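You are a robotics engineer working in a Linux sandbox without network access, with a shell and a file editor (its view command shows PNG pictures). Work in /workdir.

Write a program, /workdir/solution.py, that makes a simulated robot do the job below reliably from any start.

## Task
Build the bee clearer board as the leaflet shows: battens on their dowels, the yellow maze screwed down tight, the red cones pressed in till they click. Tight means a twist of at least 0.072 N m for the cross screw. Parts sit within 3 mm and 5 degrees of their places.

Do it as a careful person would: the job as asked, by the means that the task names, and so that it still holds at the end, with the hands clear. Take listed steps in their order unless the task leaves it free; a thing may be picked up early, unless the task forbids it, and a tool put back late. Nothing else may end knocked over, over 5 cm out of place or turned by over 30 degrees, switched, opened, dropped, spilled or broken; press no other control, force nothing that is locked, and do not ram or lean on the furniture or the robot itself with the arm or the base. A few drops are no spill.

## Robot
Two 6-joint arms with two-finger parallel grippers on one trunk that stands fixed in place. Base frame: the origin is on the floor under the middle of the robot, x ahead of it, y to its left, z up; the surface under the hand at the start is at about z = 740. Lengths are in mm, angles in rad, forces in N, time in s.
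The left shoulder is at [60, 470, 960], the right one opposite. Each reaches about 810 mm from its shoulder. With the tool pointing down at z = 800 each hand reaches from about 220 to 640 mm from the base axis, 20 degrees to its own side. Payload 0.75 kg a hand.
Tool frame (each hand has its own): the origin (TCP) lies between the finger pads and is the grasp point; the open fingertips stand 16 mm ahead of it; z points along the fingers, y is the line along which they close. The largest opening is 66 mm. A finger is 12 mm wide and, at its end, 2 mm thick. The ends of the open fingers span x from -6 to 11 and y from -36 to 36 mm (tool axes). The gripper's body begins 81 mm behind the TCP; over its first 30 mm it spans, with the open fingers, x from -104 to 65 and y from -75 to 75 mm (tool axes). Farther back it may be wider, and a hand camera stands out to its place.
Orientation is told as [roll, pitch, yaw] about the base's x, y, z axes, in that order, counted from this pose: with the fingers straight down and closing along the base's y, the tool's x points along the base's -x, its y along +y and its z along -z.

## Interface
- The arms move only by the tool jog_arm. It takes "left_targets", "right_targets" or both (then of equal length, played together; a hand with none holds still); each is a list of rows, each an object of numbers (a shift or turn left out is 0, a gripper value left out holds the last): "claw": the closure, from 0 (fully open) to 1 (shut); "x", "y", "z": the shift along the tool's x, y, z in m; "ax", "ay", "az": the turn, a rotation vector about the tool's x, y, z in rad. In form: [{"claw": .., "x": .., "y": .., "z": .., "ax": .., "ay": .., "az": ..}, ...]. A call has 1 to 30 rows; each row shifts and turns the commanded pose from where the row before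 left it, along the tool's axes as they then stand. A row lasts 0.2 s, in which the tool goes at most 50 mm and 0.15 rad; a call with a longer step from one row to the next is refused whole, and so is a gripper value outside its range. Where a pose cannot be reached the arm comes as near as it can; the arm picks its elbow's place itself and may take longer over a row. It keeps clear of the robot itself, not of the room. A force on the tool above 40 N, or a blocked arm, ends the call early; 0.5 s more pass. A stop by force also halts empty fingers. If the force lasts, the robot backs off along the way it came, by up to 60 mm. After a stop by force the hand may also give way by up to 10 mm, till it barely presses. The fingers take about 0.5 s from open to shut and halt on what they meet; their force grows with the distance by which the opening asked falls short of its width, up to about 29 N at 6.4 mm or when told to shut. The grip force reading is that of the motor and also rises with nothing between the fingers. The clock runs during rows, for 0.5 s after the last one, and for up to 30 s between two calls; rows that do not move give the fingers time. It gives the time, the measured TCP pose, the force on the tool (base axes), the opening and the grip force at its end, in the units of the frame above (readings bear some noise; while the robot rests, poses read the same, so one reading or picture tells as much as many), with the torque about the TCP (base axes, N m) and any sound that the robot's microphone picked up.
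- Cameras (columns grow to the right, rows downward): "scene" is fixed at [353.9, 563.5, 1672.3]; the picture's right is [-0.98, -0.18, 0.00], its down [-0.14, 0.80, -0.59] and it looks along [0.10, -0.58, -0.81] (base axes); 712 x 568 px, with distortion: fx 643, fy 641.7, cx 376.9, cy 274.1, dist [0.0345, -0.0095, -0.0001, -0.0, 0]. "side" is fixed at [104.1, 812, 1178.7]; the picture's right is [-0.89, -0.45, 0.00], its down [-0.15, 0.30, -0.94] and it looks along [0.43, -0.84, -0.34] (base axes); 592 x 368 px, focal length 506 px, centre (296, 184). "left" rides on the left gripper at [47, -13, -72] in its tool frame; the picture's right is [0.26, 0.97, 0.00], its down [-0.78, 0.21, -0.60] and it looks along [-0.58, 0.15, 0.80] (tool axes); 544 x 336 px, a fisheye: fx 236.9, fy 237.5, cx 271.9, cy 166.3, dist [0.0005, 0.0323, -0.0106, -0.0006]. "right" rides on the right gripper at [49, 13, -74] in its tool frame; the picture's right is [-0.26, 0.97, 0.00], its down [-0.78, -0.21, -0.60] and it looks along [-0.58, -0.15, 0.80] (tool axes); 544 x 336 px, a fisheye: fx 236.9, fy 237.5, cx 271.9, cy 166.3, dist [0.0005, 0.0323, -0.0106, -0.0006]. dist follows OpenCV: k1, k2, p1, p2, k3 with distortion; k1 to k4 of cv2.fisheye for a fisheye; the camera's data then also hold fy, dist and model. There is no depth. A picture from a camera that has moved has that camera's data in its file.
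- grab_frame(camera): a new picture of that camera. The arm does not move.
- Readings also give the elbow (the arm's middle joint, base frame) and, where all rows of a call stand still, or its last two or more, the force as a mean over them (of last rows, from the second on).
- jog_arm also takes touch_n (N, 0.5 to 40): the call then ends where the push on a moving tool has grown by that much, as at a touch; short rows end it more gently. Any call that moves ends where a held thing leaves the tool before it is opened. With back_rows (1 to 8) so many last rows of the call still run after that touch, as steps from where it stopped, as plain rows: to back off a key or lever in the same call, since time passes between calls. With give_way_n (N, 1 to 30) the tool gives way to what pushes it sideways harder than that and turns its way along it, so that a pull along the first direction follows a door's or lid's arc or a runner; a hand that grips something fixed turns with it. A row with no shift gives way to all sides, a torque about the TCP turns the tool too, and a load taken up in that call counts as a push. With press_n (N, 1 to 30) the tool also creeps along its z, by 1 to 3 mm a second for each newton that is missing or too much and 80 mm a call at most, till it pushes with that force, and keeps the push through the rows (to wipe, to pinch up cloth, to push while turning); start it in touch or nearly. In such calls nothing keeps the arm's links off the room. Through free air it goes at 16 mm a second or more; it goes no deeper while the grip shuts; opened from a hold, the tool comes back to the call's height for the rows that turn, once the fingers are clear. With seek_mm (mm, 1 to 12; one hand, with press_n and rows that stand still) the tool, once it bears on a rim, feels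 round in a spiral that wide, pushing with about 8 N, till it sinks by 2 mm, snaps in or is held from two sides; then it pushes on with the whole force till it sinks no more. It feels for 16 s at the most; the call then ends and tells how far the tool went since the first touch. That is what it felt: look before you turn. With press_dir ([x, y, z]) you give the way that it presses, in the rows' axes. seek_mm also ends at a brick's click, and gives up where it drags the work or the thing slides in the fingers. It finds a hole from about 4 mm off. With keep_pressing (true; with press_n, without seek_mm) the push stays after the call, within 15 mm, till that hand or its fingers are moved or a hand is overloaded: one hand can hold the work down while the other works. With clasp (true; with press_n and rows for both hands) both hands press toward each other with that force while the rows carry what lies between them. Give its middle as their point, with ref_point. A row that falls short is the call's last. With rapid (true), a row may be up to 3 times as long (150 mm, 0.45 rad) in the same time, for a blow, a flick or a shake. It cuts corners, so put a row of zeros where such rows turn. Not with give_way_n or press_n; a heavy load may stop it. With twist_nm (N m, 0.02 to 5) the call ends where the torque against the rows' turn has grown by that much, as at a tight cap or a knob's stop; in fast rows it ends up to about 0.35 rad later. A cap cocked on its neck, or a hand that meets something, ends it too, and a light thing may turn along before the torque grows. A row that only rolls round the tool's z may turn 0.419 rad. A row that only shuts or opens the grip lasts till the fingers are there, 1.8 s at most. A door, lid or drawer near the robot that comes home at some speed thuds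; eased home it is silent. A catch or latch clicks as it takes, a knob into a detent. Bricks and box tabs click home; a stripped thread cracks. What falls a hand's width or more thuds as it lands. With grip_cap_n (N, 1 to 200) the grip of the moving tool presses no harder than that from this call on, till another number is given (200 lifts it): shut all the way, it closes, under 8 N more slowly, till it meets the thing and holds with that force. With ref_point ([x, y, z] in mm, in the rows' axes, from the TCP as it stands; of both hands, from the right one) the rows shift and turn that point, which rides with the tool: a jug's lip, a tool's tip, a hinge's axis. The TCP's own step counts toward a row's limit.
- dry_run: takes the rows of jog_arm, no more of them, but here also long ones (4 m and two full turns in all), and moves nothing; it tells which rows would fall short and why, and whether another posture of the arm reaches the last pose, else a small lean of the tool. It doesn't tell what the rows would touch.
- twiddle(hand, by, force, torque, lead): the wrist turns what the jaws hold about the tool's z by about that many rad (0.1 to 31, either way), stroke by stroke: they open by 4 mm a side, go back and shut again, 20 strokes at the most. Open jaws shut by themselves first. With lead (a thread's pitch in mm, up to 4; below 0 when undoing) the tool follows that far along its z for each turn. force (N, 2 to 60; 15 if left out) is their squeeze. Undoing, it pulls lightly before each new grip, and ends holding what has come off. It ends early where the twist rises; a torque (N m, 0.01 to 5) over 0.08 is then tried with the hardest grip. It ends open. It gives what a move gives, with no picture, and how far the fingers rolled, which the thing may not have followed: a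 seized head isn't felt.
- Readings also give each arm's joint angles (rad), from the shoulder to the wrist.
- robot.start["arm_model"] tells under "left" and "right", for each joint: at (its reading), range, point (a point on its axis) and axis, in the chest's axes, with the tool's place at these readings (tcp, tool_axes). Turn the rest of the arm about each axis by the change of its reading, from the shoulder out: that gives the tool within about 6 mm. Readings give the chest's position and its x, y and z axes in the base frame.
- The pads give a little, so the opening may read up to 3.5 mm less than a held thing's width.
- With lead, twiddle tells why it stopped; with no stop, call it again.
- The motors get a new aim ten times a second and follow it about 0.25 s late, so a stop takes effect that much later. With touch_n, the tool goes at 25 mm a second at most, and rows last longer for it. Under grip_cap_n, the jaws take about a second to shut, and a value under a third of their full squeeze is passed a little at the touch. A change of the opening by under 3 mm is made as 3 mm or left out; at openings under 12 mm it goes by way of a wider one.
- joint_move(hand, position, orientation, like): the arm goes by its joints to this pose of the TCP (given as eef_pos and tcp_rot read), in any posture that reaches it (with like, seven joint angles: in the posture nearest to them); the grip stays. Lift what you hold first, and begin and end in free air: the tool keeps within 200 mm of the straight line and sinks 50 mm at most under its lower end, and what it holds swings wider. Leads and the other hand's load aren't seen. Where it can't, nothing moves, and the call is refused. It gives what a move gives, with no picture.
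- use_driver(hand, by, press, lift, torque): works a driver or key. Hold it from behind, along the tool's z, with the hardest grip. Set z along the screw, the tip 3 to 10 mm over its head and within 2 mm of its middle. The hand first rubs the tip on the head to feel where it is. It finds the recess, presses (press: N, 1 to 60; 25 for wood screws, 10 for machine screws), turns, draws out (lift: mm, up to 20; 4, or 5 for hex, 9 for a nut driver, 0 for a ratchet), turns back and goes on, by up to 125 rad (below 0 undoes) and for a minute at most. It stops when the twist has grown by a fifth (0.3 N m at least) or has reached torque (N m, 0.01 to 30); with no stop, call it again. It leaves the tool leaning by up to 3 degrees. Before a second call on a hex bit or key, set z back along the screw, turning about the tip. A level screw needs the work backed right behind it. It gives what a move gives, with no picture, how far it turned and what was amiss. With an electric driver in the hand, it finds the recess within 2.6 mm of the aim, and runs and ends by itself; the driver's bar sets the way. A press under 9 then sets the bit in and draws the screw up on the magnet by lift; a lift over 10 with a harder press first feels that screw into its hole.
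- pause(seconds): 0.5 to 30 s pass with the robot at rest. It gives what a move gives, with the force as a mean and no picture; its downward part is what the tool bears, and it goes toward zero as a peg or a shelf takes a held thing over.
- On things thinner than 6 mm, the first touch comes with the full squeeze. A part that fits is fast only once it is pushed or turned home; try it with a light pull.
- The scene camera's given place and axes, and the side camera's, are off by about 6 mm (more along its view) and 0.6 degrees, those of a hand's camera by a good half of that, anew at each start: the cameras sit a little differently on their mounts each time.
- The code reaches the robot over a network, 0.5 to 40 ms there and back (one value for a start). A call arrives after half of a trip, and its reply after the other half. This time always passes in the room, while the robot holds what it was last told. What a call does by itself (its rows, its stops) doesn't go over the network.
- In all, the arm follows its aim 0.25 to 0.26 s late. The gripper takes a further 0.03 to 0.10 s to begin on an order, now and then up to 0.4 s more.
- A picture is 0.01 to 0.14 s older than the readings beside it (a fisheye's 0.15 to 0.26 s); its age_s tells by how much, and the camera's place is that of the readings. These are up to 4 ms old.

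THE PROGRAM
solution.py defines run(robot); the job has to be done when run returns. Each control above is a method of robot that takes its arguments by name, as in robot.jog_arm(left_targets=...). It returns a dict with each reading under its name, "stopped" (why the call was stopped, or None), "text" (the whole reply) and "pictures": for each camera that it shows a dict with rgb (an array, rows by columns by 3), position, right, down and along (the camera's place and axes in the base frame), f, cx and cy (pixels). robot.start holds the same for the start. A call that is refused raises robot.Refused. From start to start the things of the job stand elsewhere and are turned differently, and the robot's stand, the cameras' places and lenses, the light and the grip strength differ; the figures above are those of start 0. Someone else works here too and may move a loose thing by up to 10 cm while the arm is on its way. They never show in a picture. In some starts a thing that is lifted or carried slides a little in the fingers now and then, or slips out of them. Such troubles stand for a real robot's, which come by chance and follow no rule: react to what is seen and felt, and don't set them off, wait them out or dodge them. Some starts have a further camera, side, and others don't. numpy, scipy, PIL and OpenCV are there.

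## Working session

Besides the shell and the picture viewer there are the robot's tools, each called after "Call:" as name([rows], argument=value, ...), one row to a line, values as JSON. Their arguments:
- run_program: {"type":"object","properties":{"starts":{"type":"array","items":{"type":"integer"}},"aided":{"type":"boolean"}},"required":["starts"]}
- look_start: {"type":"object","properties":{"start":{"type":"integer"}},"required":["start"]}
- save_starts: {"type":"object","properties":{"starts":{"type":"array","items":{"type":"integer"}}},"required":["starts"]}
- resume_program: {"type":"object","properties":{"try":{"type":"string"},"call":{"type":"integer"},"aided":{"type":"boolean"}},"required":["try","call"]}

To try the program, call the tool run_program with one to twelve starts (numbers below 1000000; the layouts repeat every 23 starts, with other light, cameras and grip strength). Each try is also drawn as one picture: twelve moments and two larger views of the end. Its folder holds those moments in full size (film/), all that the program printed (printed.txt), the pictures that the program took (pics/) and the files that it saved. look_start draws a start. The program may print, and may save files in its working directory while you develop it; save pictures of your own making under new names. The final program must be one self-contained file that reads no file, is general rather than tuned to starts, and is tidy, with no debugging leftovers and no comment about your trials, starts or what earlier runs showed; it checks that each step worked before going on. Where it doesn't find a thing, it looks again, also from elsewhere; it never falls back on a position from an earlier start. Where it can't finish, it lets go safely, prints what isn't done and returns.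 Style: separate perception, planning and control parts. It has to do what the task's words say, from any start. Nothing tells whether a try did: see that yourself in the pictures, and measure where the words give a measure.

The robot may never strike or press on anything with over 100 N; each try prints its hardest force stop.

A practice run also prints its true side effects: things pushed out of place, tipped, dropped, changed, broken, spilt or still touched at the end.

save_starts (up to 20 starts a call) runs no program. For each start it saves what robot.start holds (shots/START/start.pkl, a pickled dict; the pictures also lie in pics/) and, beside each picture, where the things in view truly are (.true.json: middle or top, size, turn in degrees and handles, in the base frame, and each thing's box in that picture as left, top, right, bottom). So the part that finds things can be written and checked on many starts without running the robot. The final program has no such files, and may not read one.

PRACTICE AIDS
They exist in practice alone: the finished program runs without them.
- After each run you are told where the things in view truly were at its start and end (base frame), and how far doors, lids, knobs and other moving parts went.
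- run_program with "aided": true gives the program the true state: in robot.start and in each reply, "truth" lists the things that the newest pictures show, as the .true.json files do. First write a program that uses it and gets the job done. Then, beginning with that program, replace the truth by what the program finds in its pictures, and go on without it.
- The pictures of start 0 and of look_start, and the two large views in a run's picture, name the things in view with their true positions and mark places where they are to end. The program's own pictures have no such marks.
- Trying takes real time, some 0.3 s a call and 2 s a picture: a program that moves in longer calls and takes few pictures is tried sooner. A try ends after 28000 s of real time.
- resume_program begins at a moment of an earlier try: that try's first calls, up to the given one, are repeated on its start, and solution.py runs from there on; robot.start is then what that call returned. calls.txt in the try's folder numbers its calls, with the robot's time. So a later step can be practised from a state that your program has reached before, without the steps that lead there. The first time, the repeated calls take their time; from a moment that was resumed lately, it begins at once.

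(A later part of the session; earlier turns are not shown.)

```bash
cd /workdir && cat src/65_sight.py src/80_survey.py src/90_job.py
```

```text
# ======================================================================================
# Control: looking
# ======================================================================================

class Sight:
    """Looks through the hand cameras and keeps the things' poses up to date."""

    IN_HAND = np.array([1.5, 0.6, 1.0, 0.02, 0.04, 0.015])
    IN_BOTH_HANDS = np.array([1.5, 0.6, 1.0, 0.02, 0.004, 0.004])
    BY_THE_HEAD = np.array([0.7, 0.4, 0.3, 0.015, 0.035, 0.001])

    def __init__(self, rig, room):
        self.rig, self.room = rig, room
        self.board = Part(BOARD, None)
        self.forget()

    def forget(self):
        """Starts the calibration afresh."""
        models = {hand: arm.model for hand, arm in self.rig.arms.items()}
        self.calibration = Calibration(models, self.board)

    def board_was_touched(self):
        self.calibration.board_may_have_moved(2.0, 0.006)

    @property
    def assembly(self):
        return Assembly([thing for thing in self.room.things if thing.seat is not None])

    def _in_the_way(self, part):
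        """The things that may hide a part; an obstacle's box is too rough for that."""
        return [thing for thing in self.room.things if thing is not part and not isinstance(thing.shape, Lump)]

    def board_in(self, arm, view):
        """The board's pose as this hand will meet it."""
        assembly, loose = self.assembly, [thing for thing in self._in_the_way(self.board) if thing.seat is None]
        for distance, turn in ((0.3, 0.001), (8.0, 0.03)):
            self.calibration.board_may_have_moved(distance, turn)
            fit = self.calibration.see_board(arm.hand, arm.q, view, assembly, loose)
            note("board", view, fit, self.board.frame)  # DEV
            if fit.good():
                return fit.frame
        raise Mishap("the board is not seen where it was")

    def _best(self, view, part, starts, prior, pivot):
        lever = carried(pivot, starts[0][:3, 3])
        fit = best_fit(view, part.shape, starts, lever @ prior @ lever.T, self._in_the_way(part))
        note(part.shape.name, view, fit, starts[0])  # DEV
        return fit

    @staticmethod
    def _convinces(fit, shape):
        least = (0.5, 5) if shape is SCREW else (0.6, 10)
        return fit.good(*least) and fit.missed < 0.58

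    def _fit(self, view, part, start, prior, pivot):
        fit = self._best(view, part, [start] * 3, prior, pivot)
        if not self._convinces(fit, part.shape):
            raise Mishap(f"the {part.shape.name} is not seen where it was")
        return fit.frame

    def resting(self, arm, view, part, across=2.5, turn=0.03):
        """The pose of a part that lies about where it is thought to."""
        pivot = arm.tool[:3, 3] * (1, 1, 0) + part.frame[2, 3] * EZ
        turn *= 4 if part.shape is CONE else 1
        prior = spread(across, 0.5, 0.02 if part.shape is CONE else 0.004, turn)
        if part.shape is CONE:
            pivot = part.frame[:3, 3]
        prior += self.calibration.doubt(arm.hand, arm.q, pivot)
        return squared_up(part.shape, self._fit(view, part, part.frame, prior, pivot))

    def locate(self, arm, view, part):
        """The pose of a part that is to be gripped, as this hand will meet it."""
        if part.seat is not None:
            return self.board_in(arm, view) @ part.local
        if part.carrier is not None and part.carrier.shape is BLOCK:
            return self.resting(arm, view, part.carrier) @ part.local
        try:
            part.frame = self.resting(arm, view, part)
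        except Mishap:
            part.frame = self.resting(arm, view, part, 7, 0.08)
        return part.frame

    def held(self, arm, view, hold):
        """Measures how a held part lies in this hand; it may have slid or swung between the pads."""
        part, expected, axes = hold.part, hold.expected(arm), np.kron(np.eye(2), arm.tool[:3, :3])
        deviations = (self.BY_THE_HEAD if part.shape is SCREW else
                      self.IN_BOTH_HANDS if len(hold.arms) == 2 else self.IN_HAND)
        prior = axes @ np.diag(deviations ** 2) @ axes.T
        pivot = expected[:3, 3] if part.shape is SCREW else apply(arm.tool, Fingers.PAD)
        fit = self._best(view, part, [expected] * 3, prior, pivot)
        if fit.support < 0.8 or not self._convinces(fit, part.shape):
            slides = [axes @ (x * deviations[0], 0, z, 0, swing * deviations[4], 0)
                      for swing in (0, -7, 7) for z in (0, 4, -4) for x in (0, -4.5, 4.5, -9, 9)]
            starts = [nudged(expected, carried(pivot, expected[:3, 3]) @ slide) for slide in slides]
            other = self._best(view, part, starts, 5 * prior, pivot)
            if other.support > fit.support + 0.12 or other.support > 0.75 and not self._convinces(fit, part.shape):
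                fit = other
        if self._convinces(fit, part.shape):
            hold.regrip(arm, inverse(fit.frame) @ arm.tool)

    def off_seat(self, arm, view, part, seat):
        """How far each hole of a part seems to lie from its seat, across the line of sight."""
        seated = self.board_in(arm, view) @ seat
        prior = spread(1.2, 2.0, 0.08 if part.shape is CONE else 2.0 / norm(part.shape.holes).max(), 0.01)
        found, wanted = (apply(frame, part.shape.holes)
                         for frame in (self._fit(view, part, seated, prior, seated[:3, 3]), seated))
        return norm(cross(found - wanted, unit(wanted - view.eye)))

    def screw_seat(self, arm, view, seat):
        """Where a screw's seat on the maze is, as this hand will meet it."""
        (maze,) = self.room.of(MAZE)
        self.board_was_touched()
        with contextlib.suppress(Mishap):
            self.board_in(arm, view)
        return self.resting(arm, view, maze, 1.5, 0.01) @ inverse(maze.local) @ seat

    def standing_proud(self, view, screw, seated, expected):
        """How far a screw's head stands above its seat."""
        start = raised(seated, expected)
        frame = self._fit(view, screw, start, spread(0.25, 1.2, 0.015, 0.001), start[:3, 3])
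        return frame[2, 3] - seated[2, 3]


# ======================================================================================
# Control: looking over the table
# ======================================================================================

Shot = collections.namedtuple("Shot", "view arm q shows_board")


class Survey:
    """Finds the board and everything round it, and calibrates the arms on the way."""

    # Stations: a point of the board as it first lay (x mirrored for the right arm), distance and turn.
    CLOSE = [(230, 20, 330, 0), (150, 0, 290, 0), (120, 30, 190, 0), (200, -20, 200, -0.7), (240, 70, 220, 1.2)]
    WIDE = [(170, 150, 250, 0.4), (370, 130, 270, 0), (370, -90, 270, 0)]

    def __init__(self, hands):
        self.hands, self.rig, self.room, self.sight = hands, hands.rig, hands.room, hands.sight
        self.board, self.first_place, self.calibrated = hands.board, None, False

    def look_round(self):
        """Brings the room up to date. Looks again from elsewhere while a part is missing."""
        for arm in self.rig.arms.values():
            if arm.model.mount is None:
                self._find_mount(arm)
            self.hands.park(arm)
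        if not self.calibrated:
            self.sight.forget()
            self._find_board()
            self.first_place = self.board.frame
        for shift in ((0, 0), (-50, -50), (50, 40)):
            shots = [shot for arm in self.rig.arms.values() for shot in self._shots(arm, shift)]
            for view, arm, q, _ in shots:
                view.camera = arm.model.tool(q) @ arm.model.mount
            chart = Chart([shot.view for shot in shots])
            if not self.calibrated:
                self.room.front, self.room.right = find_table_edges(chart)
                self.calibrated = True
            if self._take_stock(chart):
                break

    def _find_mount(self, arm):
        def mount():
            picture = self.rig.picture(arm.hand)
            return find_camera_mount(picture, told_tool_pose(self.rig.reply, arm.hand), arm.opening)

        found = [mount()]
        self.hands.park(arm)
        found.append(mount())
        note("mount", [(m[:3, 3], fit.support) for m, fit in found])  # DEV
        arm.model.mount = max(found, key=lambda pair: pair[1].support)[0]

    def _distant_views(self):
        """Views of the whole table with their cameras' doubt: the fixed cameras first, then the hands."""
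        for camera in self.rig.fixed_cameras:
            picture = self.rig.picture(camera)
            yield View(picture, told_camera_pose(picture)), spread(6, 8, 0.011, 0.011)
        for arm, x in itertools.product(self.rig.arms.values(), (520, 440)):
            tool = looking_at(arm, np.array([x, 0.3 * arm.shoulder[1] - 60, TABLE]), 340)
            if tool is not None:
                self.hands.travel(arm, tool, Fingers.WIDEST)
                view = self.rig.look(arm)
                self.hands.park(arm)
                yield view, spread(8, 8, 0.05, 0.05)

    def _find_board(self):
        for view, doubt in self._distant_views():
            frame = find_board(view, self.sight.assembly, doubt, self.board.local)
            if frame is not None:
                self.board.frame = frame
                self.sight.calibration.board_may_have_moved(15, 0.02)
                if self.board not in self.room.things:
                    self.room.things.append(self.board)
                return
        raise Mishap("the board is not to be seen")

    def _shot(self, arm, point, distance, turn):
        """Looks at a point, if the arm can."""
        tool = looking_at(arm, point, distance, turn)
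        if tool is None or arm.model.joints_for(tool) is None:
            return None
        self.hands.travel(arm, tool, Fingers.WIDEST)
        view = self.rig.look(arm)
        try:
            self.sight.board_in(arm, view)
        except Mishap:
            return Shot(view, arm, arm.q, False)
        return Shot(view, arm, arm.q, True)

    def _shots(self, arm, shift):
        """One arm's views from its stations."""
        side = np.sign(arm.shoulder[1])
        stations = [(self.board.frame, self.CLOSE[:1] if self.calibrated else self.CLOSE),
                    (self.first_place, self.CLOSE[1:2] * self.calibrated + self.WIDE)]
        shots = [self._shot(arm, apply(frame, (side * (x + shift[0]), y + shift[1], 0)), distance, turn)
                 for frame, own in stations for x, y, distance, turn in own]
        shots = [shot for shot in shots if shot is not None]
        self.hands.park(arm)
        if sum(shot.shows_board for shot in shots) < (1 if self.calibrated else 4):
            self._find_board()
            raise Mishap(f"the {arm.hand} hand did not see the board")
        return shots

    def _take_stock(self, chart):
        """Finds all that is not fixed anew. Tells whether all parts are there."""
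        room, complete = self.room, True
        blocks = room.of(BLOCK)
        room.things[:] = [thing for thing in room.things if thing.seat is not None
                          or thing in [self.board] + blocks or thing.carrier in blocks]
        for shape in (LONG, SHORT, MAZE, CONE, BLOCK):
            wanted = max(sum(slot.shape is shape for slot in SLOTS), 1) - len(room.of(shape))
            frames = find_parts(chart, shape, wanted, room, self.board) if wanted else []
            complete &= len(frames) == wanted
            for part in [Part(shape, frame) for frame in frames]:
                room.things.append(part)
                if resting_height(part.frame[:3, 3], self.board) > TABLE:
                    part.ride(self.board)
                for at in ScrewBlock.SCREWS if shape is BLOCK else ():
                    room.things.append(Part(SCREW, pose(at), part))
        room.things += find_lumps(chart, room)
        note("stock", chart, room)  # DEV
        return complete


# ======================================================================================
# The job
# ======================================================================================

class Job:
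    """Fills the slots in the leaflet's order, and looks round anew after each mishap."""

    MISHAPS, STEPS = 14, 120

    def __init__(self, robot):
        self.rig, self.room = Rig(robot), Room()
        self.sight = Sight(self.rig, self.room)
        self.hands = Hands(self.rig, self.room, self.sight)
        self.screwing, self.survey = Screwing(self.hands), Survey(self.hands)
        self.arms, self.board = list(self.rig.arms.values()), self.sight.board
        self.planner = Planner(self.arms, self.room, self.board)
        self.place, self.tight, self.mishaps, self.rakes = None, [], 0, 0
        self.surveyed = self.inspected = False

    def run(self):
        for _ in range(self.STEPS):
            checkpoint(self)  # DEV
            try:
                if not self.step():
                    break
            except Mishap as mishap:
                print(f"Mishap: {mishap}.")
                note("MISHAP", mishap)  # DEV
                self.mishaps, self.surveyed = self.mishaps + 1, False
                self.hands.let_go()
                if self.mishaps > self.MISHAPS:
                    break
        with contextlib.suppress(Mishap):
            self.hands.make_room_for([])
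        undone = [slot.name for slot in SLOTS if not self.done(slot)]
        print("Not done: " + ", ".join(undone) + "." if undone else "The board is built.")

    def occupant(self, slot):
        return next((part for part in self.room.of(slot.shape) if part.seat is not None
                     and norm(part.seat[:3, 3] - slot.seats[0][:3, 3]) < 1), None)

    def done(self, slot):
        part = self.occupant(slot)
        return part is not None and (slot.shape is not SCREW or part in self.tight)

    def loose(self, shape):
        return [part for part in self.room.of(shape) if part.seat is None]

    def step(self):
        """Does the next thing that is to be done. Tells whether there was one."""
        pending = [slot for slot in SLOTS if not self.done(slot)]
        if not self.surveyed:
            self.survey.look_round()
            self.recognise_seated()
            self.surveyed = True
        elif not pending:
            if self.inspected:
                return False
            self.inspect()
        elif pending[0] is not SLOTS[0] and not self.board_is_in_place():
            self.bring_board()
        else:
            self.work_on([slot for slot in pending if slot.shape is pending[0].shape])
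        return True

    def board_is_in_place(self):
        return self.place is not None and norm(self.board.frame[:3, 3] - self.place[:3, 3]) < 25

    def work_on(self, slots):
        """Takes the nearest loose part a step towards one of these alike slots."""
        shape = slots[0].shape
        empty = [slot for slot in slots if self.occupant(slot) is None][:1 if shape is LONG else None]
        if not empty:
            screw = self.occupant(slots[0])
            self.screwing.drive(screw)
            self.tight.append(screw)
            return
        if not self.loose(shape):
            raise Mishap(f"no {shape.name} is to be found")
        pairs = sorted(itertools.product(self.loose(shape), empty), key=lambda pair: norm(
            pair[0].frame[:2, 3] - (self.board.frame @ pair[1].seats[0])[:2, 3]))
        if not any(self.advance(part, slot) for part, slot in pairs):
            raise Mishap(f"no {shape.name} can be taken where it lies")

    def advance(self, part, slot):
        """Fits a part, or moves it to where that is easier. Tells whether there was a way."""
        note("WORK", slot.name, part.frame[:3, 3])  # DEV
        if part.shape is LONG:
            self.hands.take(part, self.long_grips(part, self.board.frame @ slot.seats[0]))
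            self.fit(part, slot.seats[0])
            return True
        if part.shape is CONE and is_lying(part.frame):
            return self.shift(part, self.planner.righting(part, slot))
        move, relay = self.planner.fitting(part, slot), None
        if part.shape is not SCREW and (move is None or move.cost > 2 * Planner.EASY):
            relay = self.planner.relay(part, slot)
        cost = min([np.inf] + [option.cost for option in (move, relay) if option is not None])
        if part.shape in (SHORT, MAZE) and cost > 2 * Planner.EASY + 6 * self.rakes and self.rake(part):
            return True
        if move is None or cost < move.cost:
            return self.shift(part, relay)
        note("fit", move.arm.hand, move.cost, np.degrees(tilt_of(DOWN @ (part.frame @ move.grip.tool)[:3, :3])))  # DEV
        seat = min(slot.seats, key=lambda seat: np.abs(self.board.frame @ seat - move.target).sum())
        self.hands.take(part, {move.arm: move.grip})
        self.fit(part, seat)
        return True

    def rake(self, part):
        """Swings an end of a part nearer. Tells whether there was a way."""
        stroke = self.planner.raking(part)
        if stroke is None:
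            return False
        self.hands.rake(part, *stroke)
        self.rakes, self.surveyed = self.rakes + 1, False
        return True

    def shift(self, part, move):
        """Carries out a move to a resting place. Tells whether there was one."""
        if move is None:
            return False
        note("shift", part.shape.name, move.arm.hand, move.cost, move.target[:3, 3], np.degrees(tilt_of(move.target)))  # DEV
        self.hands.take(part, {move.arm: move.grip})
        self.hands.put_down(move.target)
        return True

    def long_grips(self, batten, target):
        _, grips = self.planner.two_handed(batten, target)
        if grips is None:
            raise Mishap("a long batten or its place is out of reach")
        return grips

    def bring_board(self):
        """Takes a step towards pulling the board within reach, since its far side is not."""
        place = self.planner.working_place()
        way = self.planner.board_way(place)
        intruders = [thing for thing in self.planner.intruders(way) if thing.shape in (LONG, SHORT, MAZE, CONE)]
        part = min(intruders, key=lambda thing: thing.shape is LONG, default=None)
        if part is None:
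            batten = self.occupant(SLOTS[0])
            self.hands.pull_board(batten, self.long_grips(batten, place @ batten.seat), place)
            self.place = place
        elif part.shape is LONG:
            ride = self.planner.ride(part)
            self.hands.take(part, self.long_grips(part, ride))
            self.hands.put_down(ride)
        elif not self.shift(part, self.planner.clearing(part, way)):
            raise Mishap(f"the {part.shape.name} cannot be taken out of the board's way")

    def fit(self, part, seat):
        """Puts the held part onto its seat, and checks that it sits there."""
        if part.shape is SCREW:
            self.screwing.insert(seat)
            return
        if part.shape is SHORT:
            self.hands.lap_in(seat)
        else:
            self.hands.mate(seat, {LONG: Board.DOWEL_HEIGHT, MAZE: Board.PEG_HEIGHT, CONE: Cone.COLLAR}[part.shape])
        self.hands.release()
        if part.shape is CONE:
            part.seat = part.local = seat
        elif not self.sits(part, seat, (0.9, -0.5, 0)):
            raise Mishap(f"the {part.shape.name} does not sit on its seat")

    def sits(self, part, seat, turns):
        """Looks whether a part is on a seat, and notes it as fitted or as loose."""
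        holes, found = apply(self.board.frame @ seat, part.shape.holes), part.frame
        part.carrier, part.seat, part.local = self.board, seat, seat
        for point in holes if part.shape is LONG else [holes.mean(0)]:
            if not any(self._seems_to_sit(part, point, turn) for turn in turns):
                part.seat, part.frame = None, found
                return False
        return True

    def _seems_to_sit(self, part, point, turn):
        arm = min(self.arms, key=lambda arm: norm(arm.shoulder - point))
        tool = looking_at(arm, point, 175, turn * np.sign(arm.shoulder[1]), deg(24))
        if tool is None:
            return False
        self.hands.make_room_for([arm])
        self.hands.travel(arm, tool, Fingers.WIDEST)
        try:
            misses = self.sight.off_seat(arm, self.rig.look(arm), part, part.seat)
        except Mishap:
            return False
        near = norm(apply(part.frame, part.shape.holes) - point) < 130
        note("sits", part.shape.name, misses[near])  # DEV
        return misses[near].max() < 2.0

    def recognise_seated(self):
        """Counts battens and the maze as fitted where they are found on their seats."""
        for slot in SLOTS:
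            for part, seat in itertools.product(self.loose(slot.shape), slot.seats):
                points = [np.sort(apply(frame, slot.shape.holes), 0) for frame in (part.frame, self.board.frame @ seat)]
                if (slot.shape in (LONG, SHORT, MAZE) and self.occupant(slot) is None
                        and np.abs(points[0] - points[1])[:, :2].max() < 10):
                    self.sits(part, seat, (0.9, -0.5, 0))

    def inspect(self):
        """Checks that the short battens, which lie loose on top, have stayed down during the later steps."""
        for part in [self.occupant(slot) for slot in SLOTS if slot.shape is SHORT]:
            if not self.sits(part, part.seat, (-0.5, 0.9, 0)):
                raise Mishap("a short batten has left its seat")
        self.inspected = True


def run(robot):
    Job(robot).run()
```

```bash
cd /workdir && cat dev/dry.py dev/lib.py dev/st.py dev/ed.py dev/l.sh dev/m.sh
```

```text
"""dry run of the planner on saved rooms"""
from lib import *
import lib
from lay import things
cv2.setNumThreads(1)
class FakeRobot:
    def __init__(s,st): s.start=st
class FH:
    def __init__(s,j): s.j=j;s.hold=None
    def take(s,p,g):
        for a,gr in g.items(): a.joints_for(p.frame@gr.tool);a.joints_for(raised(p.frame@gr.tool,38))
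        s.p=p;s.g=g;p.ride(None)
    def put_down(s,f):
        for a,gr in s.g.items(): a.joints_for(f@gr.tool);a.joints_for(raised(f@gr.tool,38))
        s.p.frame=at_rest(s.p.shape,f)
        if resting_height(f[:3,3],s.j.board)>TABLE: s.p.ride(s.j.board)
    def pull_board(s,b,g,place): s.j.board.frame=place
    def rake(s,p,arm,tools):
        half=p.shape.blocks[:,1,0].max();a,b=[apply(inverse(p.frame),apply(t,16*EZ)) for t in (tools[0],tools[-1])];pivot=-0.35*half*np.sign(a[0])*EX
        ang=wrap(heading_of(b-pivot)-heading_of(a-pivot));p.frame=p.frame@pose(pivot,rot_z(ang))@pose(-pivot);print('  rake',arm.hand,np.degrees(ang),np.degrees(tilt_of(tools[0][:3,:3]@DOWN)),tools[0][:3,3],p.frame[:3,3],arm.model.postures(tools)[1])
    def let_go(s): raise SystemError
    def make_room_for(s,a): pass
def fit(s,part,seat):
    for a,gr in s.hands.g.items(): a.joints_for(s.board.frame@seat@gr.tool)
    part.carrier=s.board;part.seat=part.local=seat
Job.fit=fit;Job.inspect=lambda s:setattr(s,'inspected',True);Screwing.drive=lambda s,sc:None
def room_for(s):
    j=Job(FakeRobot(start(s)));j.hands=FH(j);j.surveyed=True;r=j.room
    if os.path.exists(f'/tmp/w/x{s}.ck'):
        x=undump(f'/tmp/w/x{s}.ck');j.board.frame=x.board.frame;r.front,r.right=x.room.front,x.room.right;r.things+=[j.board]+[t for t in x.room.things if t is not x.board]
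    else:
        T={}
        for k in (s,s+23):
            if k<40:
                os.chdir('/workdir')
                for t in things(k): T[(t['name'],round(t['centre'][0]/9),round(t['centre'][1]/9))]=t
                break
        T=list(T.values());b=[t for t in T if t['name']=='clearer board'][0];bx,by=b['centre'][:2]
        j.board.frame=flat_pose(bx,by,749,deg(b['yaw'])%np.pi);r.things.append(j.board);r.front=min(t['centre'][0] for t in T if t['name']=='long batten')-32;r.right=by-470
        for t in T:
            sh={'long batten':LONG,'short batten':SHORT,'escape maze':MAZE}.get(t['name']);c=t['centre']
            if sh: r.things.append(Part(sh,flat_pose(*c[:2],740,deg(t['yaw']))))
            if t['name']=='escape cone': r.things.append(Part(CONE,lying_cone(np.array([c[0],c[1],740.]),deg(t['yaw']))))
            if 'driver' in t['name']: r.things.append(Part(Lump((-30,-19,0),(30,19,36)),flat_pose(*c[:2],740,deg(t['yaw']))))
        r.things+=[Part(BLOCK,flat_pose(bx+114,by-345,740,np.pi/2)),Part(Lump((-105,-70,0),(105,70,36)),flat_pose(bx,460,740,0)),Part(Lump((0,-210,0),(300,210,270)),flat_pose(bx+130,by,740,0))]
    for t in r.of(LONG): t.frame=squared_up(LONG,t.frame)
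    blk=r.of(BLOCK)[0];r.things+=[Part(SCREW,pose(at),blk) for at in ScrewBlock.SCREWS]
    return j
def dry(s):
    j=room_for(s);out=[]
    def note(l,*a):
        if l=='rake': out.append('R%.0f'%a[0])
        if l=='two': out.append('%s'%('None' if a[1] is None else '%.0f'%a[1]))
        if l=='place': out.append('P(%d,%d)%.0f'%(*a[0],a[1]))
        if l=='WORK' and a[0]!=note.last: out.append('|'+''.join(w[0] for w in a[0].split()));note.last=a[0]
        if l=='fit': out.append('F%s%.0f'%(a[0][0],a[1]))
        if l=='shift': out.append('%s>%s%.0f%s'%(a[0][0],a[1][0],a[2],'^' if 5<a[4]<30 else ''))
    note.last=None;lib.note=note;lib.checkpoint=lambda j:None;t0=time.time()
    try:
        for k in range(60):
            j.surveyed=True
            if not j.step(): break
        else: out.append('LOOP')
    except Mishap as m: out.append('!! %s'%m)
    print(s,'%.0fs'%(time.time()-t0),' '.join(out)[:700],flush=True);j.rig.robot=None;return j
def top(room,sc=0.36):
    im=np.full((int(700*sc),int(1300*sc),3),255,np.uint8);P=lambda p:np.rint(np.c_[(600-p[:,1]),(860-p[:,0])]*sc).astype(np.int32)
    for t in room.things:
        if t.shape is CONE: pts=np.concatenate([ring(z*EZ,r,1,RED)[:,0] for z,r in ((-6,12.4),(0,18),(46,4.7))])
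        else: pts=outline_points(t.shape)
        cv2.polylines(im,[cv2.convexHull(P(apply(t.frame,pts)))],True,(0,0,255) if t.shape is CONE else (255,0,255) if isinstance(t.shape,Lump) else (0,110,0))
    cv2.polylines(im,[P(np.array([[860,room.right],[room.front,room.right],[room.front,600]]))],False,(255,155,0));cv2.rectangle(im,(0,0),(im.shape[1]-1,im.shape[0]-1),0)
    return im
if __name__=='__main__':
    ims=[]
    for s in (list(map(int,sys.argv[1:])) or [1,21,3,4,5,7,10,12,16,19,25,22,0,6,8,9,11,13,14,15,17,18,20]):
        j=dry(s);dump(j,f'/tmp/w/j{s}.ck');im=top(j.room);cv2.putText(im,str(s),(5,20),0,0.7,0,2);ims.append(im)
    mont(ims,'/workdir/v/a.png',3)
import glob,sys,pickle,time,os
sys.path.insert(0,'/workdir');sys.path.insert(0,'/workdir/dev')
for _f in sorted(glob.glob('/workdir/src/*.py')): exec(compile(open(_f).read(),_f,'exec'),globals())
np.set_printoptions(precision=2,suppress=True,linewidth=170)
from mont import mont
class Rec:
    """records all calls to log.pkl (appended)"""
    def __init__(s,robot):
        s.r=robot;s.start=robot.start;s.Refused=robot.Refused;s.f=open('log.pkl','wb');s.n=0;s.last=None
        pickle.dump(('start',{},robot.start),s.f)
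    def __getattr__(s,name):
        def f(**k):
            s.n+=1;s.last=name
            r=getattr(s.r,name)(**k);pickle.dump((name,k,r),s.f);s.f.flush();return r
        return f
    def note(s,name,**k): pickle.dump(('note:'+name,k,None),s.f);s.f.flush()
def readlog(d):
    out=[];f=open((glob.glob(f'/workdir/runs/{d}/log.pkl') or glob.glob(f'/workdir/runs/{d}*/log.pkl'))[0],'rb')
    while True:
        try: out.append(pickle.load(f))
        except EOFError: return out
def start(s): return pickle.load(open(f'/workdir/shots/{s}/start.pkl','rb'))
def draw(view,fits=(),scale=1):
    im=np.clip(view.rgb,0,255).astype(np.uint8)[:,:,::-1].copy();im[view.usable==0]=im[view.usable==0]//2+(40,0,40)
    im=cv2.resize(im,None,fx=scale,fy=scale,interpolation=cv2.INTER_CUBIC)
    for f in fits:
        if not hasattr(f,'search'): continue
        for u,ok in zip(f.search.pixels,f.on_edge): cv2.circle(im,tuple(np.rint((u+0.5)*scale-0.5).astype(int)),1,(0,200,0) if ok else (255,0,255),-1)
    return im
def logpics(run):
    L=readlog(run);out=[];last=None
    for n,k,r in L:
        if r is not None and r.get('time_s') is not None: last=r
        if n=='grab_frame': out.append((k['camera'],r['pictures'][k['camera']],last))
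    return L[0][2],out
STATE={'k':0}
def note(label,*a):
    x=STATE.get('x');n=(x.robot.n+x.calls0) if x else 0
    if a and isinstance(a[0],View):
        view,fit=a[0],(a[1] if len(a)>1 else None);os.makedirs('v',exist_ok=True);STATE['k']+=1;k=STATE['k']
        cv2.imwrite(f'v/{k:03d}{label[:6].replace(" ","")}.jpg',draw(view,[fit] if fit else []),[1,93])
        a=(f'#{k}',)+(('%.2f %d w%.2f'%(fit.support,fit.found,fit.weakest),twist_between(a[2],fit.frame)*[1,1,1,1e3,1e3,1e3]) if fit else ())
    if label=='stock':
        os.makedirs('v',exist_ok=True);STATE['k']+=1;cv2.imwrite(f"v/{STATE['k']:03d}stock.jpg",draw_room(*a));a=(f"#{STATE['k']}",a[1].front,a[1].right,[(t.shape.name[:5],t.frame[:2,3]) for t in a[1].things])
    def f(v):
        if isinstance(v,np.ndarray): return '('+' '.join('%.1f'%u for u in v.ravel())+')'
        if isinstance(v,(list,tuple)): return ' '.join(map(f,v))
        return '%.2f'%v if isinstance(v,float) else str(v)
    with open('log.txt','a') as o: print(f'[{n}]',label,f(a),file=o)
SHARED=dict(BOARD=BOARD,MAZE=MAZE,CONE=CONE,SCREW=SCREW,BLOCK=BLOCK,LONG=LONG,SHORT=SHORT)
def dump(o,path):
    class P(pickle.Pickler):
        def persistent_id(s,v): return next((k for k,u in SHARED.items() if u is v),None)
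    with open(path,'wb') as f: P(f).dump(o)
def undump(path):
    class U(pickle.Unpickler):
        def persistent_load(s,k): return SHARED[k]
    return U(open(path,'rb')).load()

def draw_room(ch,room,im=None):
    im=np.dstack([ch.blend(lambda c:c[...,k]) for k in (2,1,0)]).clip(0,255).astype(np.uint8)[::-1,::-1].copy()
    P=lambda p:np.rint(np.c_[(ch.HIGH[1]-p[:,1]),(ch.HIGH[0]-p[:,0])]/ch.cell-1).astype(np.int32)
    for t in room.things:
        lo,hi=t.shape.blocks[:,0].min(0),t.shape.blocks[:,1].max(0)
        cv2.polylines(im,[cv2.convexHull(P(apply(t.frame,box_points(lo,hi,1000))))],True,(0,0,255) if hi[2]>100 else (255,0,255) if isinstance(t.shape,Lump) else (0,255,0))
    cv2.polylines(im,[P(np.array([[900,room.right],[room.front,room.right],[room.front,640]]))],False,(255,255,0))
    return im
def keyof(r): return '%.2f_%s'%(r['time_s'],'_'.join('%.3f'%v for v in r['left_joint angles']+r['right_joint angles']))
class Stop(BaseException): pass
def checkpoint(job):
    x=STATE.get('x')
    if x is None: return
    n=x.robot.n+x.calls0;os.makedirs('ck',exist_ok=True)
    if x.robot.n and x.robot.last!='jog_arm': job.rig.call('pause',seconds=0.5);n+=1
    r=job.rig.robot;job.rig.robot=None;dump((job,n),f'ck/{n}.ck');job.rig.robot=r
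    if x.robot.n: open('/workdir/runs/index.txt','a').write(f'{keyof(job.rig.reply)} {os.getcwd()}/ck/{n}.ck\n')
    note('CK','t=%.0f cpu=%.0f wall=%.0f'%(job.rig.reply['time_s'],time.process_time(),time.time()-x.t0))
    if x.stop(job): raise Stop
def resumed(robot):
    paths=[l.split()[1] for l in open('/workdir/runs/index.txt') if l.split()[0]==keyof(robot.start)]
    return undump(paths[0])
def main(robot,stop=lambda job:False,hook=None):
    import types,traceback
    cv2.setNumThreads(1)
    rec=Rec(robot);x=STATE['x']=types.SimpleNamespace(robot=rec,calls0=0,stop=stop,t0=time.time())
    if robot.start['time_s']>0: job,x.calls0=resumed(robot);job.rig.robot=rec
    else: job=Job(rec)
    try:
        if hook is None or not hook(job): job.run()
    except Stop: print('stopped')
    except Exception: note('CRASH',traceback.format_exc());print('CRASH',traceback.format_exc()[-300:])
    note('END','t=%.0f cpu=%.0f wall=%.0f'%(job.rig.reply['time_s'],time.process_time(),time.time()-x.t0))
def trace_move(arm,before,path,heading,free):
    with open('moves.pkl','ab') as f: pickle.dump((arm.hand,before,np.array(path),heading,arm.aim,arm.q,arm.lag,free),f)

class Replay:
    """feeds a run's logged replies again, from a checkpoint on"""
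    class Refused(Exception): pass
    def __init__(s,run,ck):
        s.L=[e for e in readlog(run) if not e[0].startswith('note')];s.start=s.L[0][2]
        first=int(open(f'/workdir/runs/{run}/log.txt').readline()[1:].split(']')[0]) if s.start['time_s']>0 else 0
        s.k=ck-first;s.n=ck
    def __getattr__(s,name):
        def f(**k):
            s.k+=1;s.n+=1
            if s.k>=len(s.L) or s.L[s.k][0]!=name: raise Stop
            return s.L[s.k][2]
        return f
def replay(run,ck,catch,until=10**9):
    """catch(n,label,*a) sees each note"""
    g=globals();r=Replay(run,ck)
    job=undump(f'/workdir/runs/{run}/ck/{ck}.ck')[0];job.rig.robot=r;STATE['job']=job
    def note(l,*a):
        if r.n>until: raise Stop
        catch(r.n,l,*a)
    old=g['note'],g['checkpoint'];g['note']=note
    def cp(j):
        if r.k+1<len(r.L) and r.L[r.k+1][0]=='pause': r.pause()
    g['checkpoint']=cp
    try: job.run()
    except Stop: pass
    g['note'],g['checkpoint']=old
    return job
def crop(view,fit,point,half=50,scale=4):
    u=view.project(np.array([point]))[0];im=draw(view,[fit] if fit else [],scale);x,y=np.rint(u*scale).astype(int);h=half*scale
    im=cv2.copyMakeBorder(im,h,h,h,h,cv2.BORDER_CONSTANT);return im[y:y+2*h,x:x+2*h].copy()
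def cases(shape,held=None,runs='*'):
    for p in sorted(glob.glob(f'/workdir/data/{runs}.ck')):
        seen=set()
        for c in undump(p)[0]:
            if c['shape'] is shape and held in (None,c['held']) and c['n'] not in seen:
                seen.add(c['n']);c['view'].rgb=c['view'].rgb.astype(np.float32);c['run']=p.split('start')[-1][:-3];yield c
def refit(c,prior=None,n=3):
    lever=carried(c['pivot'],c['start'][:3,3]);p=c['prior'] if prior is None else prior
    return best_fit(c['view'],c['shape'],[c['start']]*n,lever@p@lever.T,c['others'])
"""st.py RUNPREFIX: one line of events per run"""
import sys,glob,re
for d in sorted(sum((glob.glob(f'/workdir/runs/{p}*/log.txt') for p in sys.argv[1:]),[])):
    out=[];last=None
    for l in open(d):
        m=re.match(r'\[(\d+)\] (\S+) ?(.*)',l)
        if not m: continue
        n,k,r=m.groups()
        if k=='WORK':
            name=''.join(w[0] for w in r.split('(')[0].split())
            if name!=last: out.append(f' |{name}@{n} ')
            last=name
        out.append({'down':'d','peck':'p','landed':'l','shift':'>','press':'.','stroke':'~' if 'torque grew' not in r else '!','stock':'S','rake':'R'}.get(k,''))
        if k=='MISHAP': out.append(f' [{n}:{r[:48]}] ')
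        if k=='CRASH': out.append(f' [{n}:CRASH] ')
        if k=='END': out.append(f' END {n}')
    s=re.sub(r'([~.p])\1{3,}',lambda m:m.group(1)+str(len(m.group(0))),''.join(out))
    print(d.split('/')[-2],s)
"""ed(file, old, new): exact, unique replacement in src"""
import glob
def ed(n,old,new):
    p=glob.glob(f'/workdir/src/{n}*.py')[0];s=open(p).read()
    assert s.count(old)==1,(p,s.count(old),old[:70])
    open(p,'w').write(s.replace(old,new))
def between(n,a,b,new):
    """replace from the start of a up to (not including) b"""
    p=glob.glob(f'/workdir/src/{n}*.py')[0];s=open(p).read()
    assert s.count(a)==1,(p,s.count(a),a);i=s.index(a);j=len(s) if b is None else s.index(b,i+1)
    open(p,'w').write(s[:i]+new+s[j:])
#!/bin/bash
# l.sh run from to [exclude regex]
awk -v a=$2 -v b=$3 '{n=substr($1,2)+0; if(n>=a&&n<=b) print}' /workdir/runs/$1/log.txt | grep -Ev "^\[[0-9]*\] (travel|find |two|stock${4:+|$4})" | cut -c1-170
#!/bin/bash
# m.sh run cols scale k1 k2 ... : montage of noted pictures
r=$1;c=$2;s=$3;shift 3;f=""
for k in "$@"; do f="$f $(ls /workdir/runs/$r*/v/$(printf %03d $k)*.jpg | head -1)"; done
python /workdir/mont.py /workdir/v/a.png $c $s $f
```

```bash
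cd /workdir && cat src/40_find.py src/60_control.py
```

```text
# ======================================================================================
# Perception: finding things on the table
# ======================================================================================

class Chart:
    """The table from above, pieced together from views; the closest view counts most."""

    LOW, HIGH = np.array([170.0, -760.0]), np.array([900.0, 640.0])

    def __init__(self, views, cell=3.0):
        self.views, self.cell = views, cell
        self.xs, self.ys = (np.arange(low, high, cell) for low, high in zip(self.LOW, self.HIGH))
        self.points = np.stack(np.meshgrid(self.xs, self.ys, [TABLE + Board.THICK], indexing="ij"), -1)[:, :, 0]
        self.colours, sharpness = [], []
        for view in views:
            sight = self.points - view.eye
            seen = ndimage.minimum_filter(view.sees(self.points), 3)
            sharpness.append(seen * -sight[..., 2] * 300 ** 2 / norm(sight) ** 3)
            self.colours.append(view.sample(view.project(self.points)))
        self.sharpness = np.array(sharpness, np.float32)
        self.seen = self.sharpness.max(0) > 0.06

    def blend(self, feature, favour=4.0):
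        """A feature of each view's colours, averaged with favour for the sharper views."""
        weights = self.sharpness ** favour
        total = sum(weight * feature(colours) for weight, colours in zip(weights, self.colours))
        return total / (weights.sum(0) + 0.03 ** favour)

    def _rise(self, tone, axis):
        def rise(colours):
            slopes = np.gradient(cv2.GaussianBlur(colours @ np.float32(tone), (0, 0), 0.7))
            return slopes[axis] / (np.hypot(*slopes) + 9)
        return cv2.GaussianBlur(self.blend(rise), (0, 0), 0.8)

    def outline_scores(self, shape):
        """For each cell, how well the shape's outline matches round it at best, and at which yaw."""
        edges = shape.edges(5000 * EZ)
        half = int(norm(edges[:, 0, :2]).max() / self.cell) + 2
        rises = [np.pad(self._rise(edges[0, 3], axis), half) for axis in (0, 1)]
        edges = edges[::1 + len(edges) // 60]
        pulls = -unit(edges[:, 2]) / len(edges)
        (rows, columns), yaws = self.seen.shape, np.arange(0, np.pi, min(2.2 / half, 0.1))
        scores = np.zeros((len(yaws), rows, columns), np.float32)
        for score, yaw in zip(scores, yaws):
            cells = np.rint(edges[:, 0] @ rot_z(yaw).T / self.cell).astype(int) + half
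            for (row, column, _), pull in zip(cells, pulls @ rot_z(yaw).T):
                for rise, weight in zip(rises, pull):
                    cv2.scaleAdd(rise[row:row + rows, column:column + columns], weight, score, score)
        return scores.max(0), yaws[scores.argmax(0)]

    def redness(self):
        feature = self.blend(lambda c: c @ np.float32([1, -2, 1]) / (c.sum(-1) + 30))
        return cv2.GaussianBlur(np.clip(feature, 0, 0.5), (0, 0), 7 / self.cell)

    def peaks(self, scores, least, count):
        """The cells of the highest peaks."""
        top = (scores == ndimage.maximum_filter(scores, int(20 / self.cell) | 1)) & (scores > least)
        return [tuple(cell) for cell in np.argwhere(top)[np.argsort(-scores[top])[:count]]]

    def unlike_table(self):
        """The share of the views in which each cell is not the bare blue-grey table."""
        def unlike(colours):
            red, green, blue = np.moveaxis(cv2.GaussianBlur(colours, (0, 0), 0.7), -1, 0) + 8
            blueness, light = np.log(blue / red), np.log(green)
            table = (blueness > 0.03) & self.seen
            usual = np.median(blueness[table]) if table.any() else 0.2
            around = cv2.medianBlur(np.uint8(40 * light), int(100 / self.cell) | 1) / 40
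            return (blueness < 0.3 * usual - 0.06) | (blueness > usual + 0.3) | (light < around - 0.55)
        return self.blend(unlike, 1.0)


def resting_height(point, board):
    """The height of what is under a point: the board or the table."""
    on_board = np.all(np.abs(apply(inverse(board.frame), point)[:2]) < Board.HALF)
    return TABLE + Board.THICK * on_board


def fit_in_views(views, shape, starts, prior, others):
    """Fits a shape in the views that show it best, one after the other. Gives its support and pose."""
    def shown(view):
        return np.linalg.det(EdgeSearch(view, shape, starts[0], others).hold() + 0.1 * np.eye(2))

    def latest(chain):
        return max(chain[::-1], key=lambda fit: fit.good(0.6, 8))

    first, *more = sorted(views, key=shown, reverse=True)[:3]
    best = (0.0, None)
    fits = [fit_shape(first, shape, start, prior, others) for start in starts]
    for fit in sorted(fits, key=lambda fit: -fit.support * fit.found)[:3]:
        chain = [fit]
        for view in more:
            known = latest(chain)
            chain.append(fit_shape(view, shape, known.frame, known.covariance + prior / 10, others))
        found = sum(fit.found for fit in chain)
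        support = found / (1 + sum(fit.found / fit.support for fit in chain if fit.found))
        if found > 10 and max(fit.weakest for fit in chain) > 0.5 and support > best[0]:
            best = (support, latest(chain).frame)
    return best


def find_board(view, shape, doubt, last):
    """The board's pose from a view whose camera is known only within doubt, or None."""
    chart = Chart([view], 5.0)
    scores, yaws = chart.outline_scores(BOARD)
    guesses = [(pose(chart.points[cell], rot_z(yaws[cell])), spread(6, 1, 0.002, 0.03))
               for cell in chart.peaks(scores, 0.1, 4)]
    for start, prior in guesses + [(last, spread(40, 1, 0.002, 0.12))] * (last is not None):
        lever = carried(view.eye, start[:3, 3])
        fit = best_fit(view, shape, [start] * 4, prior + lever @ doubt @ lever.T)
        note("find board", view, fit, start)  # DEV
        if fit.good(0.55, 60) and fit.weakest > 0.35:
            sight = fit.frame[:3, 3] - view.eye
            middle = view.eye + sight * (TABLE + Board.THICK - view.eye[2]) / sight[2]
            return pose(middle, rot_z(yaw_of(fit.frame) % np.pi))
    return None


def find_parts(chart, shape, count, room, board):
    """The poses of up to so many things of a shape that the room does not know of yet."""
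    if shape is CONE:
        scores, least, prior = chart.redness(), 0.15, spread(6, 0.7, 0.03, 0.25)
    else:
        (scores, yaws), least = chart.outline_scores(shape), 0.35
        prior = spread(3, 0.7, 0.003, 3 / shape.blocks[..., 0].max())
    known = [thing for thing in room.things if thing is not board and not isinstance(thing.shape, Lump)]
    scores *= room.on_table(chart.points, -20)
    scores[scores > least] *= room.distances(chart.points[scores > least] + 4 * EZ, known) > 5
    found = []
    for cell in chart.peaks(scores, least, 4 * count + 12):
        point = chart.points[cell] * (1, 1, 0)
        point[2] = resting_height(point, board)
        others = known + [Part(shape, frame) for frame in found]
        if len(found) == count or room.distances(point[None] + 5 * EZ, others)[0] < 3:
            continue
        if shape is CONE:
            starts = [lying_cone(point - 6 * rot_z(heading)[:, 0], heading) for heading in circle(12)]
            starts.append(pose(point + Cone.COLLAR * EZ))
        else:
            starts = [pose(point, rot_z(yaws[cell]))]
        askew = spread(0, 4, 0.05, 0) * (point[2] > TABLE)
        support, frame = fit_in_views(chart.views, shape, starts, prior + askew, others + [board])
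        note("find", shape.name, float(scores[cell]), point[:2], float(support))  # DEV
        if support > 0.66:
            found.append(squared_up(shape, frame))
    return found


def find_table_edges(chart):
    """The x of the table's front edge and the y of its right edge."""
    table = (chart.unlike_table < 0.5) & chart.seen
    front = chart.xs[np.argmax(table.sum(1) > 250 / chart.cell)]
    right = chart.ys[np.argmax(table.sum(0) > 200 / chart.cell)]
    return front, right


def find_lumps(chart, room):
    """Boxes round whatever else stands on the table; the large and the far ones count as tall."""
    strange = (chart.unlike_table > 0.7) & room.on_table(chart.points, 12)
    strange[strange] = room.distances(chart.points[strange], room.things) > 9
    labels, count = ndimage.label(ndimage.binary_opening(ndimage.binary_closing(strange), iterations=2))
    light, redness, lumps = chart.blend(lambda c: np.log(c[..., 1] + 8)), chart.redness(), []
    for label in range(1, count + 1):
        blob = labels == label
        points = chart.points[blob][:, :2]
        middle, sizes, angle = cv2.minAreaRect(np.float32(points))
        half = np.array(sizes) / 2 + chart.cell
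        far = points[:, 0].max() > Chart.HIGH[0] - 20
        dark = light[blob].mean() < np.median(light[ndimage.binary_dilation(blob, iterations=10)]) - 0.08
        if far or half.min() > 45 or (dark and redness[blob].mean() < 0.1):
            height = 270 if far or half.max() > 150 else 36
            lumps.append(Part(Lump((*-half, 0), (*half, height)), flat_pose(*middle, TABLE, deg(angle))))
    return lumps
# ======================================================================================
# Control: moving the soft arms
# ======================================================================================

class Arm:
    """One arm's readings, its last command, and how far its joints lag behind a command.

    Friction leaves each joint some play round the middle of its lag. A command therefore leads
    the wanted angle by that middle, and by the play in the direction of travel.
    """

    PLAY = np.array([0.0052, 0.0128, 0.006, 0.002, 0.0015, 0.0055])
    STIFFNESS = np.array([300, 300, 200, 45, 45, 20]) * 1000.0
    LEAST_STEP = np.array([0.003, 0.003, 0.003, 0.0008, 0.0008, 0.003])

    def __init__(self, hand, start):
        self.hand = hand
        self.kinematics = Kinematics(start["arm_model"][hand], np.array(start["chest position"]))
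        self.model, self.shoulder = ArmModel(self.kinematics), self.kinematics.shoulder
        self.read(start)
        self.rest_here()

    def rest_here(self):
        """Notes that the command is the measured pose, as it is at first and after a stop."""
        self.aim, self.lag, self.usual_lag = self.q, np.zeros(6), np.zeros(6)

    def read(self, reply):
        weights = np.array([10, 10, 10, 3000, 3000, 3000])
        q = self.kinematics.joints(reply[self.hand + "_joint angles"])
        miss = weights * twist_between(self.kinematics.forward(q), told_tool_pose(reply, self.hand))
        jacobian = weights[:, None] * self.kinematics.jacobian(q)
        self.q = q + np.linalg.solve(jacobian.T @ jacobian + 3000 ** 2 * np.eye(6), jacobian.T @ miss)
        self.opening = reply[self.hand + "_gripper_width"]
        self.force = np.array(reply[self.hand + "_force"])

    @property
    def tool(self):
        return self.model.tool(self.q)

    frame = tool                            # as the carrier of a part

    def commands_for(self, path):
        """The aims that make the joints follow a path, and their last directions of travel."""
        aims, heading, turning_point = [], np.zeros(6), self.q
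        for q in path:
            moves = np.abs(q - turning_point) > 0.0007
            heading = np.where(moves, np.sign(q - turning_point), heading)
            turning_point = np.where(moves, q, turning_point)
            aims.append(q + self.lag + heading * self.PLAY)
        return aims, heading

    def rows_for(self, aims):
        """The rows that take the command through these aims."""
        poses = [self.kinematics.forward(aim) for aim in [self.aim] + aims]
        steps = [inverse(a) @ b for a, b in zip(poses, poses[1:])]
        return [{name: float(value) for name, value in zip(("x", "y", "z", "ax", "ay", "az"), row)}
                for row in np.round([np.r_[step[:3, 3] / 1000, rotvec(step[:3, :3])] for step in steps], 10)]

    def learn_lag(self, before, heading):
        """Learns from a move through free air that began at the angles before."""
        moved, far = (self.q - before) * heading > 0.0004, np.abs(self.q - before).max() > 0.1
        lag = self.aim - self.q - heading * self.PLAY
        self.lag = self.lag + np.abs(heading) * np.where(moved & ~far, 0.5, 0.7) * (lag - self.lag)
        self.usual_lag = self.usual_lag + moved * (0.5 if far else 0.2) * (lag - self.usual_lag)

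    def pressing(self, q, force):
        """The angles to ask for, so that the tool stays at q and pushes with this force."""
        return q + self.kinematics.jacobian(q)[:3].T @ force / self.STIFFNESS

    def misses(self, goal, points):
        """How far points that ride on the tool are from where the goal has them."""
        return apply(goal, points) - apply(self.tool, points)

    def correction(self, goal, points):
        """The angles that mend a small miss; its last part is left to the finer wrist."""
        tool = self.tool
        weights = np.vstack([np.diag([1, 1, 0.6]) @ carried(tool[:3, 3], point)[:3] / np.sqrt(len(points))
                             for point in apply(tool, points)] + [np.eye(6)[3:] * [[50], [50], [100]]])
        miss = weights @ twist_between(tool, goal)
        jacobian = weights @ self.kinematics.jacobian(self.q + self.model.errors[:6])
        used = np.ones(6, bool)
        for least in (self.LEAST_STEP * [1, 1, 1, 0, 0, 0], self.LEAST_STEP, None):
            step, part = np.zeros(6), jacobian[:, used]
            step[used] = np.linalg.solve(part.T @ part + 30 * np.eye(used.sum()), part.T @ miss)
            if least is not None:
                used &= np.abs(step) >= least
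        return self.q + step

    def joints_for(self, tool):
        q = self.model.joints_for(tool)
        if q is None:
            raise Mishap(f"the {self.hand} arm cannot reach {tool[:3, 3].round()}")
        return q


class Mishap(Exception):
    """A step went otherwise than planned; it may be tried again."""


class Rig:
    """Moves the arms, alone or together, and takes their pictures."""

    ROW_SHIFT, ROW_TURN, ROWS = 36.0, 0.11, 30

    def __init__(self, robot):
        self.robot = robot
        self.arms = {hand: Arm(hand, robot.start) for hand in HANDS}
        self.fixed_cameras = [camera for camera in robot.start["pictures"] if camera not in HANDS]
        self.reply, self.clicked = robot.start, False

    def call(self, control, **arguments):
        try:
            self.reply = getattr(self.robot, control)(**arguments)
        except self.robot.Refused as refusal:
            raise Mishap(f"a move was refused: {refusal}") from refusal
        for arm in self.arms.values():
            arm.read(self.reply)
        self.clicked |= bool(re.search("heard: .*(snap|click)", self.reply["text"]))
        for sound in re.findall("heard: .*", self.reply["text"]): note("HEARD", sound)  # DEV
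        return self.reply

    def send(self, aims, openings=(), **options):
        """Leads commands through aims; openings are pairs (row, mm). Returns why that was stopped, or None."""
        for first in range(0, len(next(iter(aims.values()))), self.ROWS):
            chunks = {arm: own[first:first + self.ROWS] for arm, own in aims.items()}
            targets = {arm.hand + "_targets": arm.rows_for(chunk) for arm, chunk in chunks.items()}
            for rows, (index, opening) in itertools.product(targets.values(), openings):
                if first <= index < first + self.ROWS:
                    rows[index - first]["claw"] = 1 - opening / Fingers.WIDEST
            reply = self.call("jog_arm", **targets, **options)
            stopped = reply["stopped"] or "".join(re.findall(".*out of reach.*", reply["text"]))
            for arm, chunk in chunks.items():
                arm.aim = chunk[-1]
                if stopped:
                    arm.rest_here()
            if stopped:
                return stopped
        return None

    def follow(self, paths, free=True, opening=None, **options):
        """Leads arms along joint paths of equal length; free says that nothing is in the way."""
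        before, headings, aims = {arm: arm.q for arm in paths}, {}, {}
        for arm, path in paths.items():
            aims[arm], headings[arm] = arm.commands_for(path)
        lead_in = int(np.ceil(max(
            self._rows_needed([arm.kinematics.forward(q) for q in (arm.aim, own[0])]) / 1.2
            for arm, own in aims.items())))
        aims = {arm: list(np.linspace(arm.aim, own[0], lead_in + 1)[1:-1]) + own + own[-1:]
                for arm, own in aims.items()}
        stopped = self.send(aims, [] if opening is None else [(0, opening)], **options)
        if stopped:
            raise Mishap(stopped)
        for arm in paths if free else ():
            arm.learn_lag(before[arm], headings[arm])

    def _fractions(self, length, speed):
        """Eased fractions of a way that is so many full rows long."""
        count = int(np.ceil(length / speed)) + (2 if length > 0.15 else 0)
        steps = np.minimum(np.minimum(np.arange(count) + 0.5, np.arange(count)[::-1] + 0.5), 2.0)
        return np.cumsum(steps) / steps.sum() if count else np.ones(1)

    def _rows_needed(self, poses):
        twists = np.array([twist_between(a, b) for a, b in zip(poses, poses[1:])])
        return len(twists) * max(norm(twists[:, :3]).max() / self.ROW_SHIFT,
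                                 norm(twists[:, 3:]).max() / self.ROW_TURN)

    def _joint_paths(self, legs, speed):
        """Paths of equal length for legs (from, to) of each arm."""
        length = max(max(self._rows_needed([arm.kinematics.forward(q) for q in np.linspace(*leg, 9)]),
                         np.abs(leg[1] - leg[0]).max() / 0.2) for arm, leg in legs.items())
        fractions = self._fractions(length, speed)
        return {arm: [a + f * (b - a) for f in fractions] for arm, (a, b) in legs.items()}

    def swing(self, goals, speed=1.0, **options):
        """Moves arms by their joints to the given angles."""
        self.follow(self._joint_paths({arm: (arm.q, goal) for arm, goal in goals.items()}, speed), **options)

    def swing_through(self, arm, stations, speed=1.0, **options):
        legs = zip([arm.q] + stations, stations)
        self.follow({arm: [q for leg in legs for q in self._joint_paths({arm: leg}, speed)[arm]]}, **options)

    def glide(self, goals, speed=1.0, **options):
        """Moves tools in straight lines to the given poses; two of them keep their distance."""
        length = max(self._rows_needed([arm.tool, goal]) for arm, goal in goals.items())
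        start, end = (np.mean([tool[:3, 3] for tool in tools], 0)
                      for tools in ([arm.tool for arm in goals], goals.values()))
        paths = {}
        for arm, goal in goals.items():
            tool = arm.tool
            turn = twist_between(tool, goal)[3:]
            lever, last_lever = tool[:3, 3] - start, rot(-turn) @ (goal[:3, 3] - end)
            paths[arm] = [arm.joints_for(pose(
                start + f * (end - start) + rot(f * turn) @ (lever + f * (last_lever - lever)),
                rot(f * turn) @ tool[:3, :3])) for f in self._fractions(length, speed)]
        self.follow(paths, **options)

    def trace(self, arm, tools, rows_each=3):
        """Leads a tool that touches something through a few poses that lie close together."""
        stations = [arm.joints_for(tool) for tool in tools]
        legs = zip([arm.q] + stations, stations)
        self.follow({arm: [q for leg in legs for q in np.linspace(*leg, rows_each + 1)[1:]]}, free=False)

    def settle(self, goals, across=0.7, height=1.2, points=None, tries=6):
        """Mends what is left of a move until points on the tools are at their goals."""
        points = points or dict.fromkeys(goals, [Fingers.TIP * EZ])
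        for _ in range(tries):
            misses = {arm: arm.misses(goal, points[arm]) for arm, goal in goals.items()}
            off = [arm for arm, miss in misses.items()
                   if norm(miss[:, :2]).max() > across or abs(miss[:, 2].mean()) > height]
            if not off:
                return
            self.swing({arm: arm.correction(goals[arm], points[arm]) for arm in off})

    def set_opening(self, arms, opening, **options):
        """Takes the push off the joints, then moves the fingers."""
        for arm in arms:
            arm.lag = arm.usual_lag
        self.send({arm: [arm.q + arm.lag] * 4 for arm in arms}, [(2, opening)], **options)

    def picture(self, camera):
        return self.robot.grab_frame(camera=camera)["pictures"][camera]

    def look(self, arm):
        view = View(self.picture(arm.hand), arm.tool @ arm.model.mount)
        view.hide_fingers(arm.tool, arm.opening)
        return view
```

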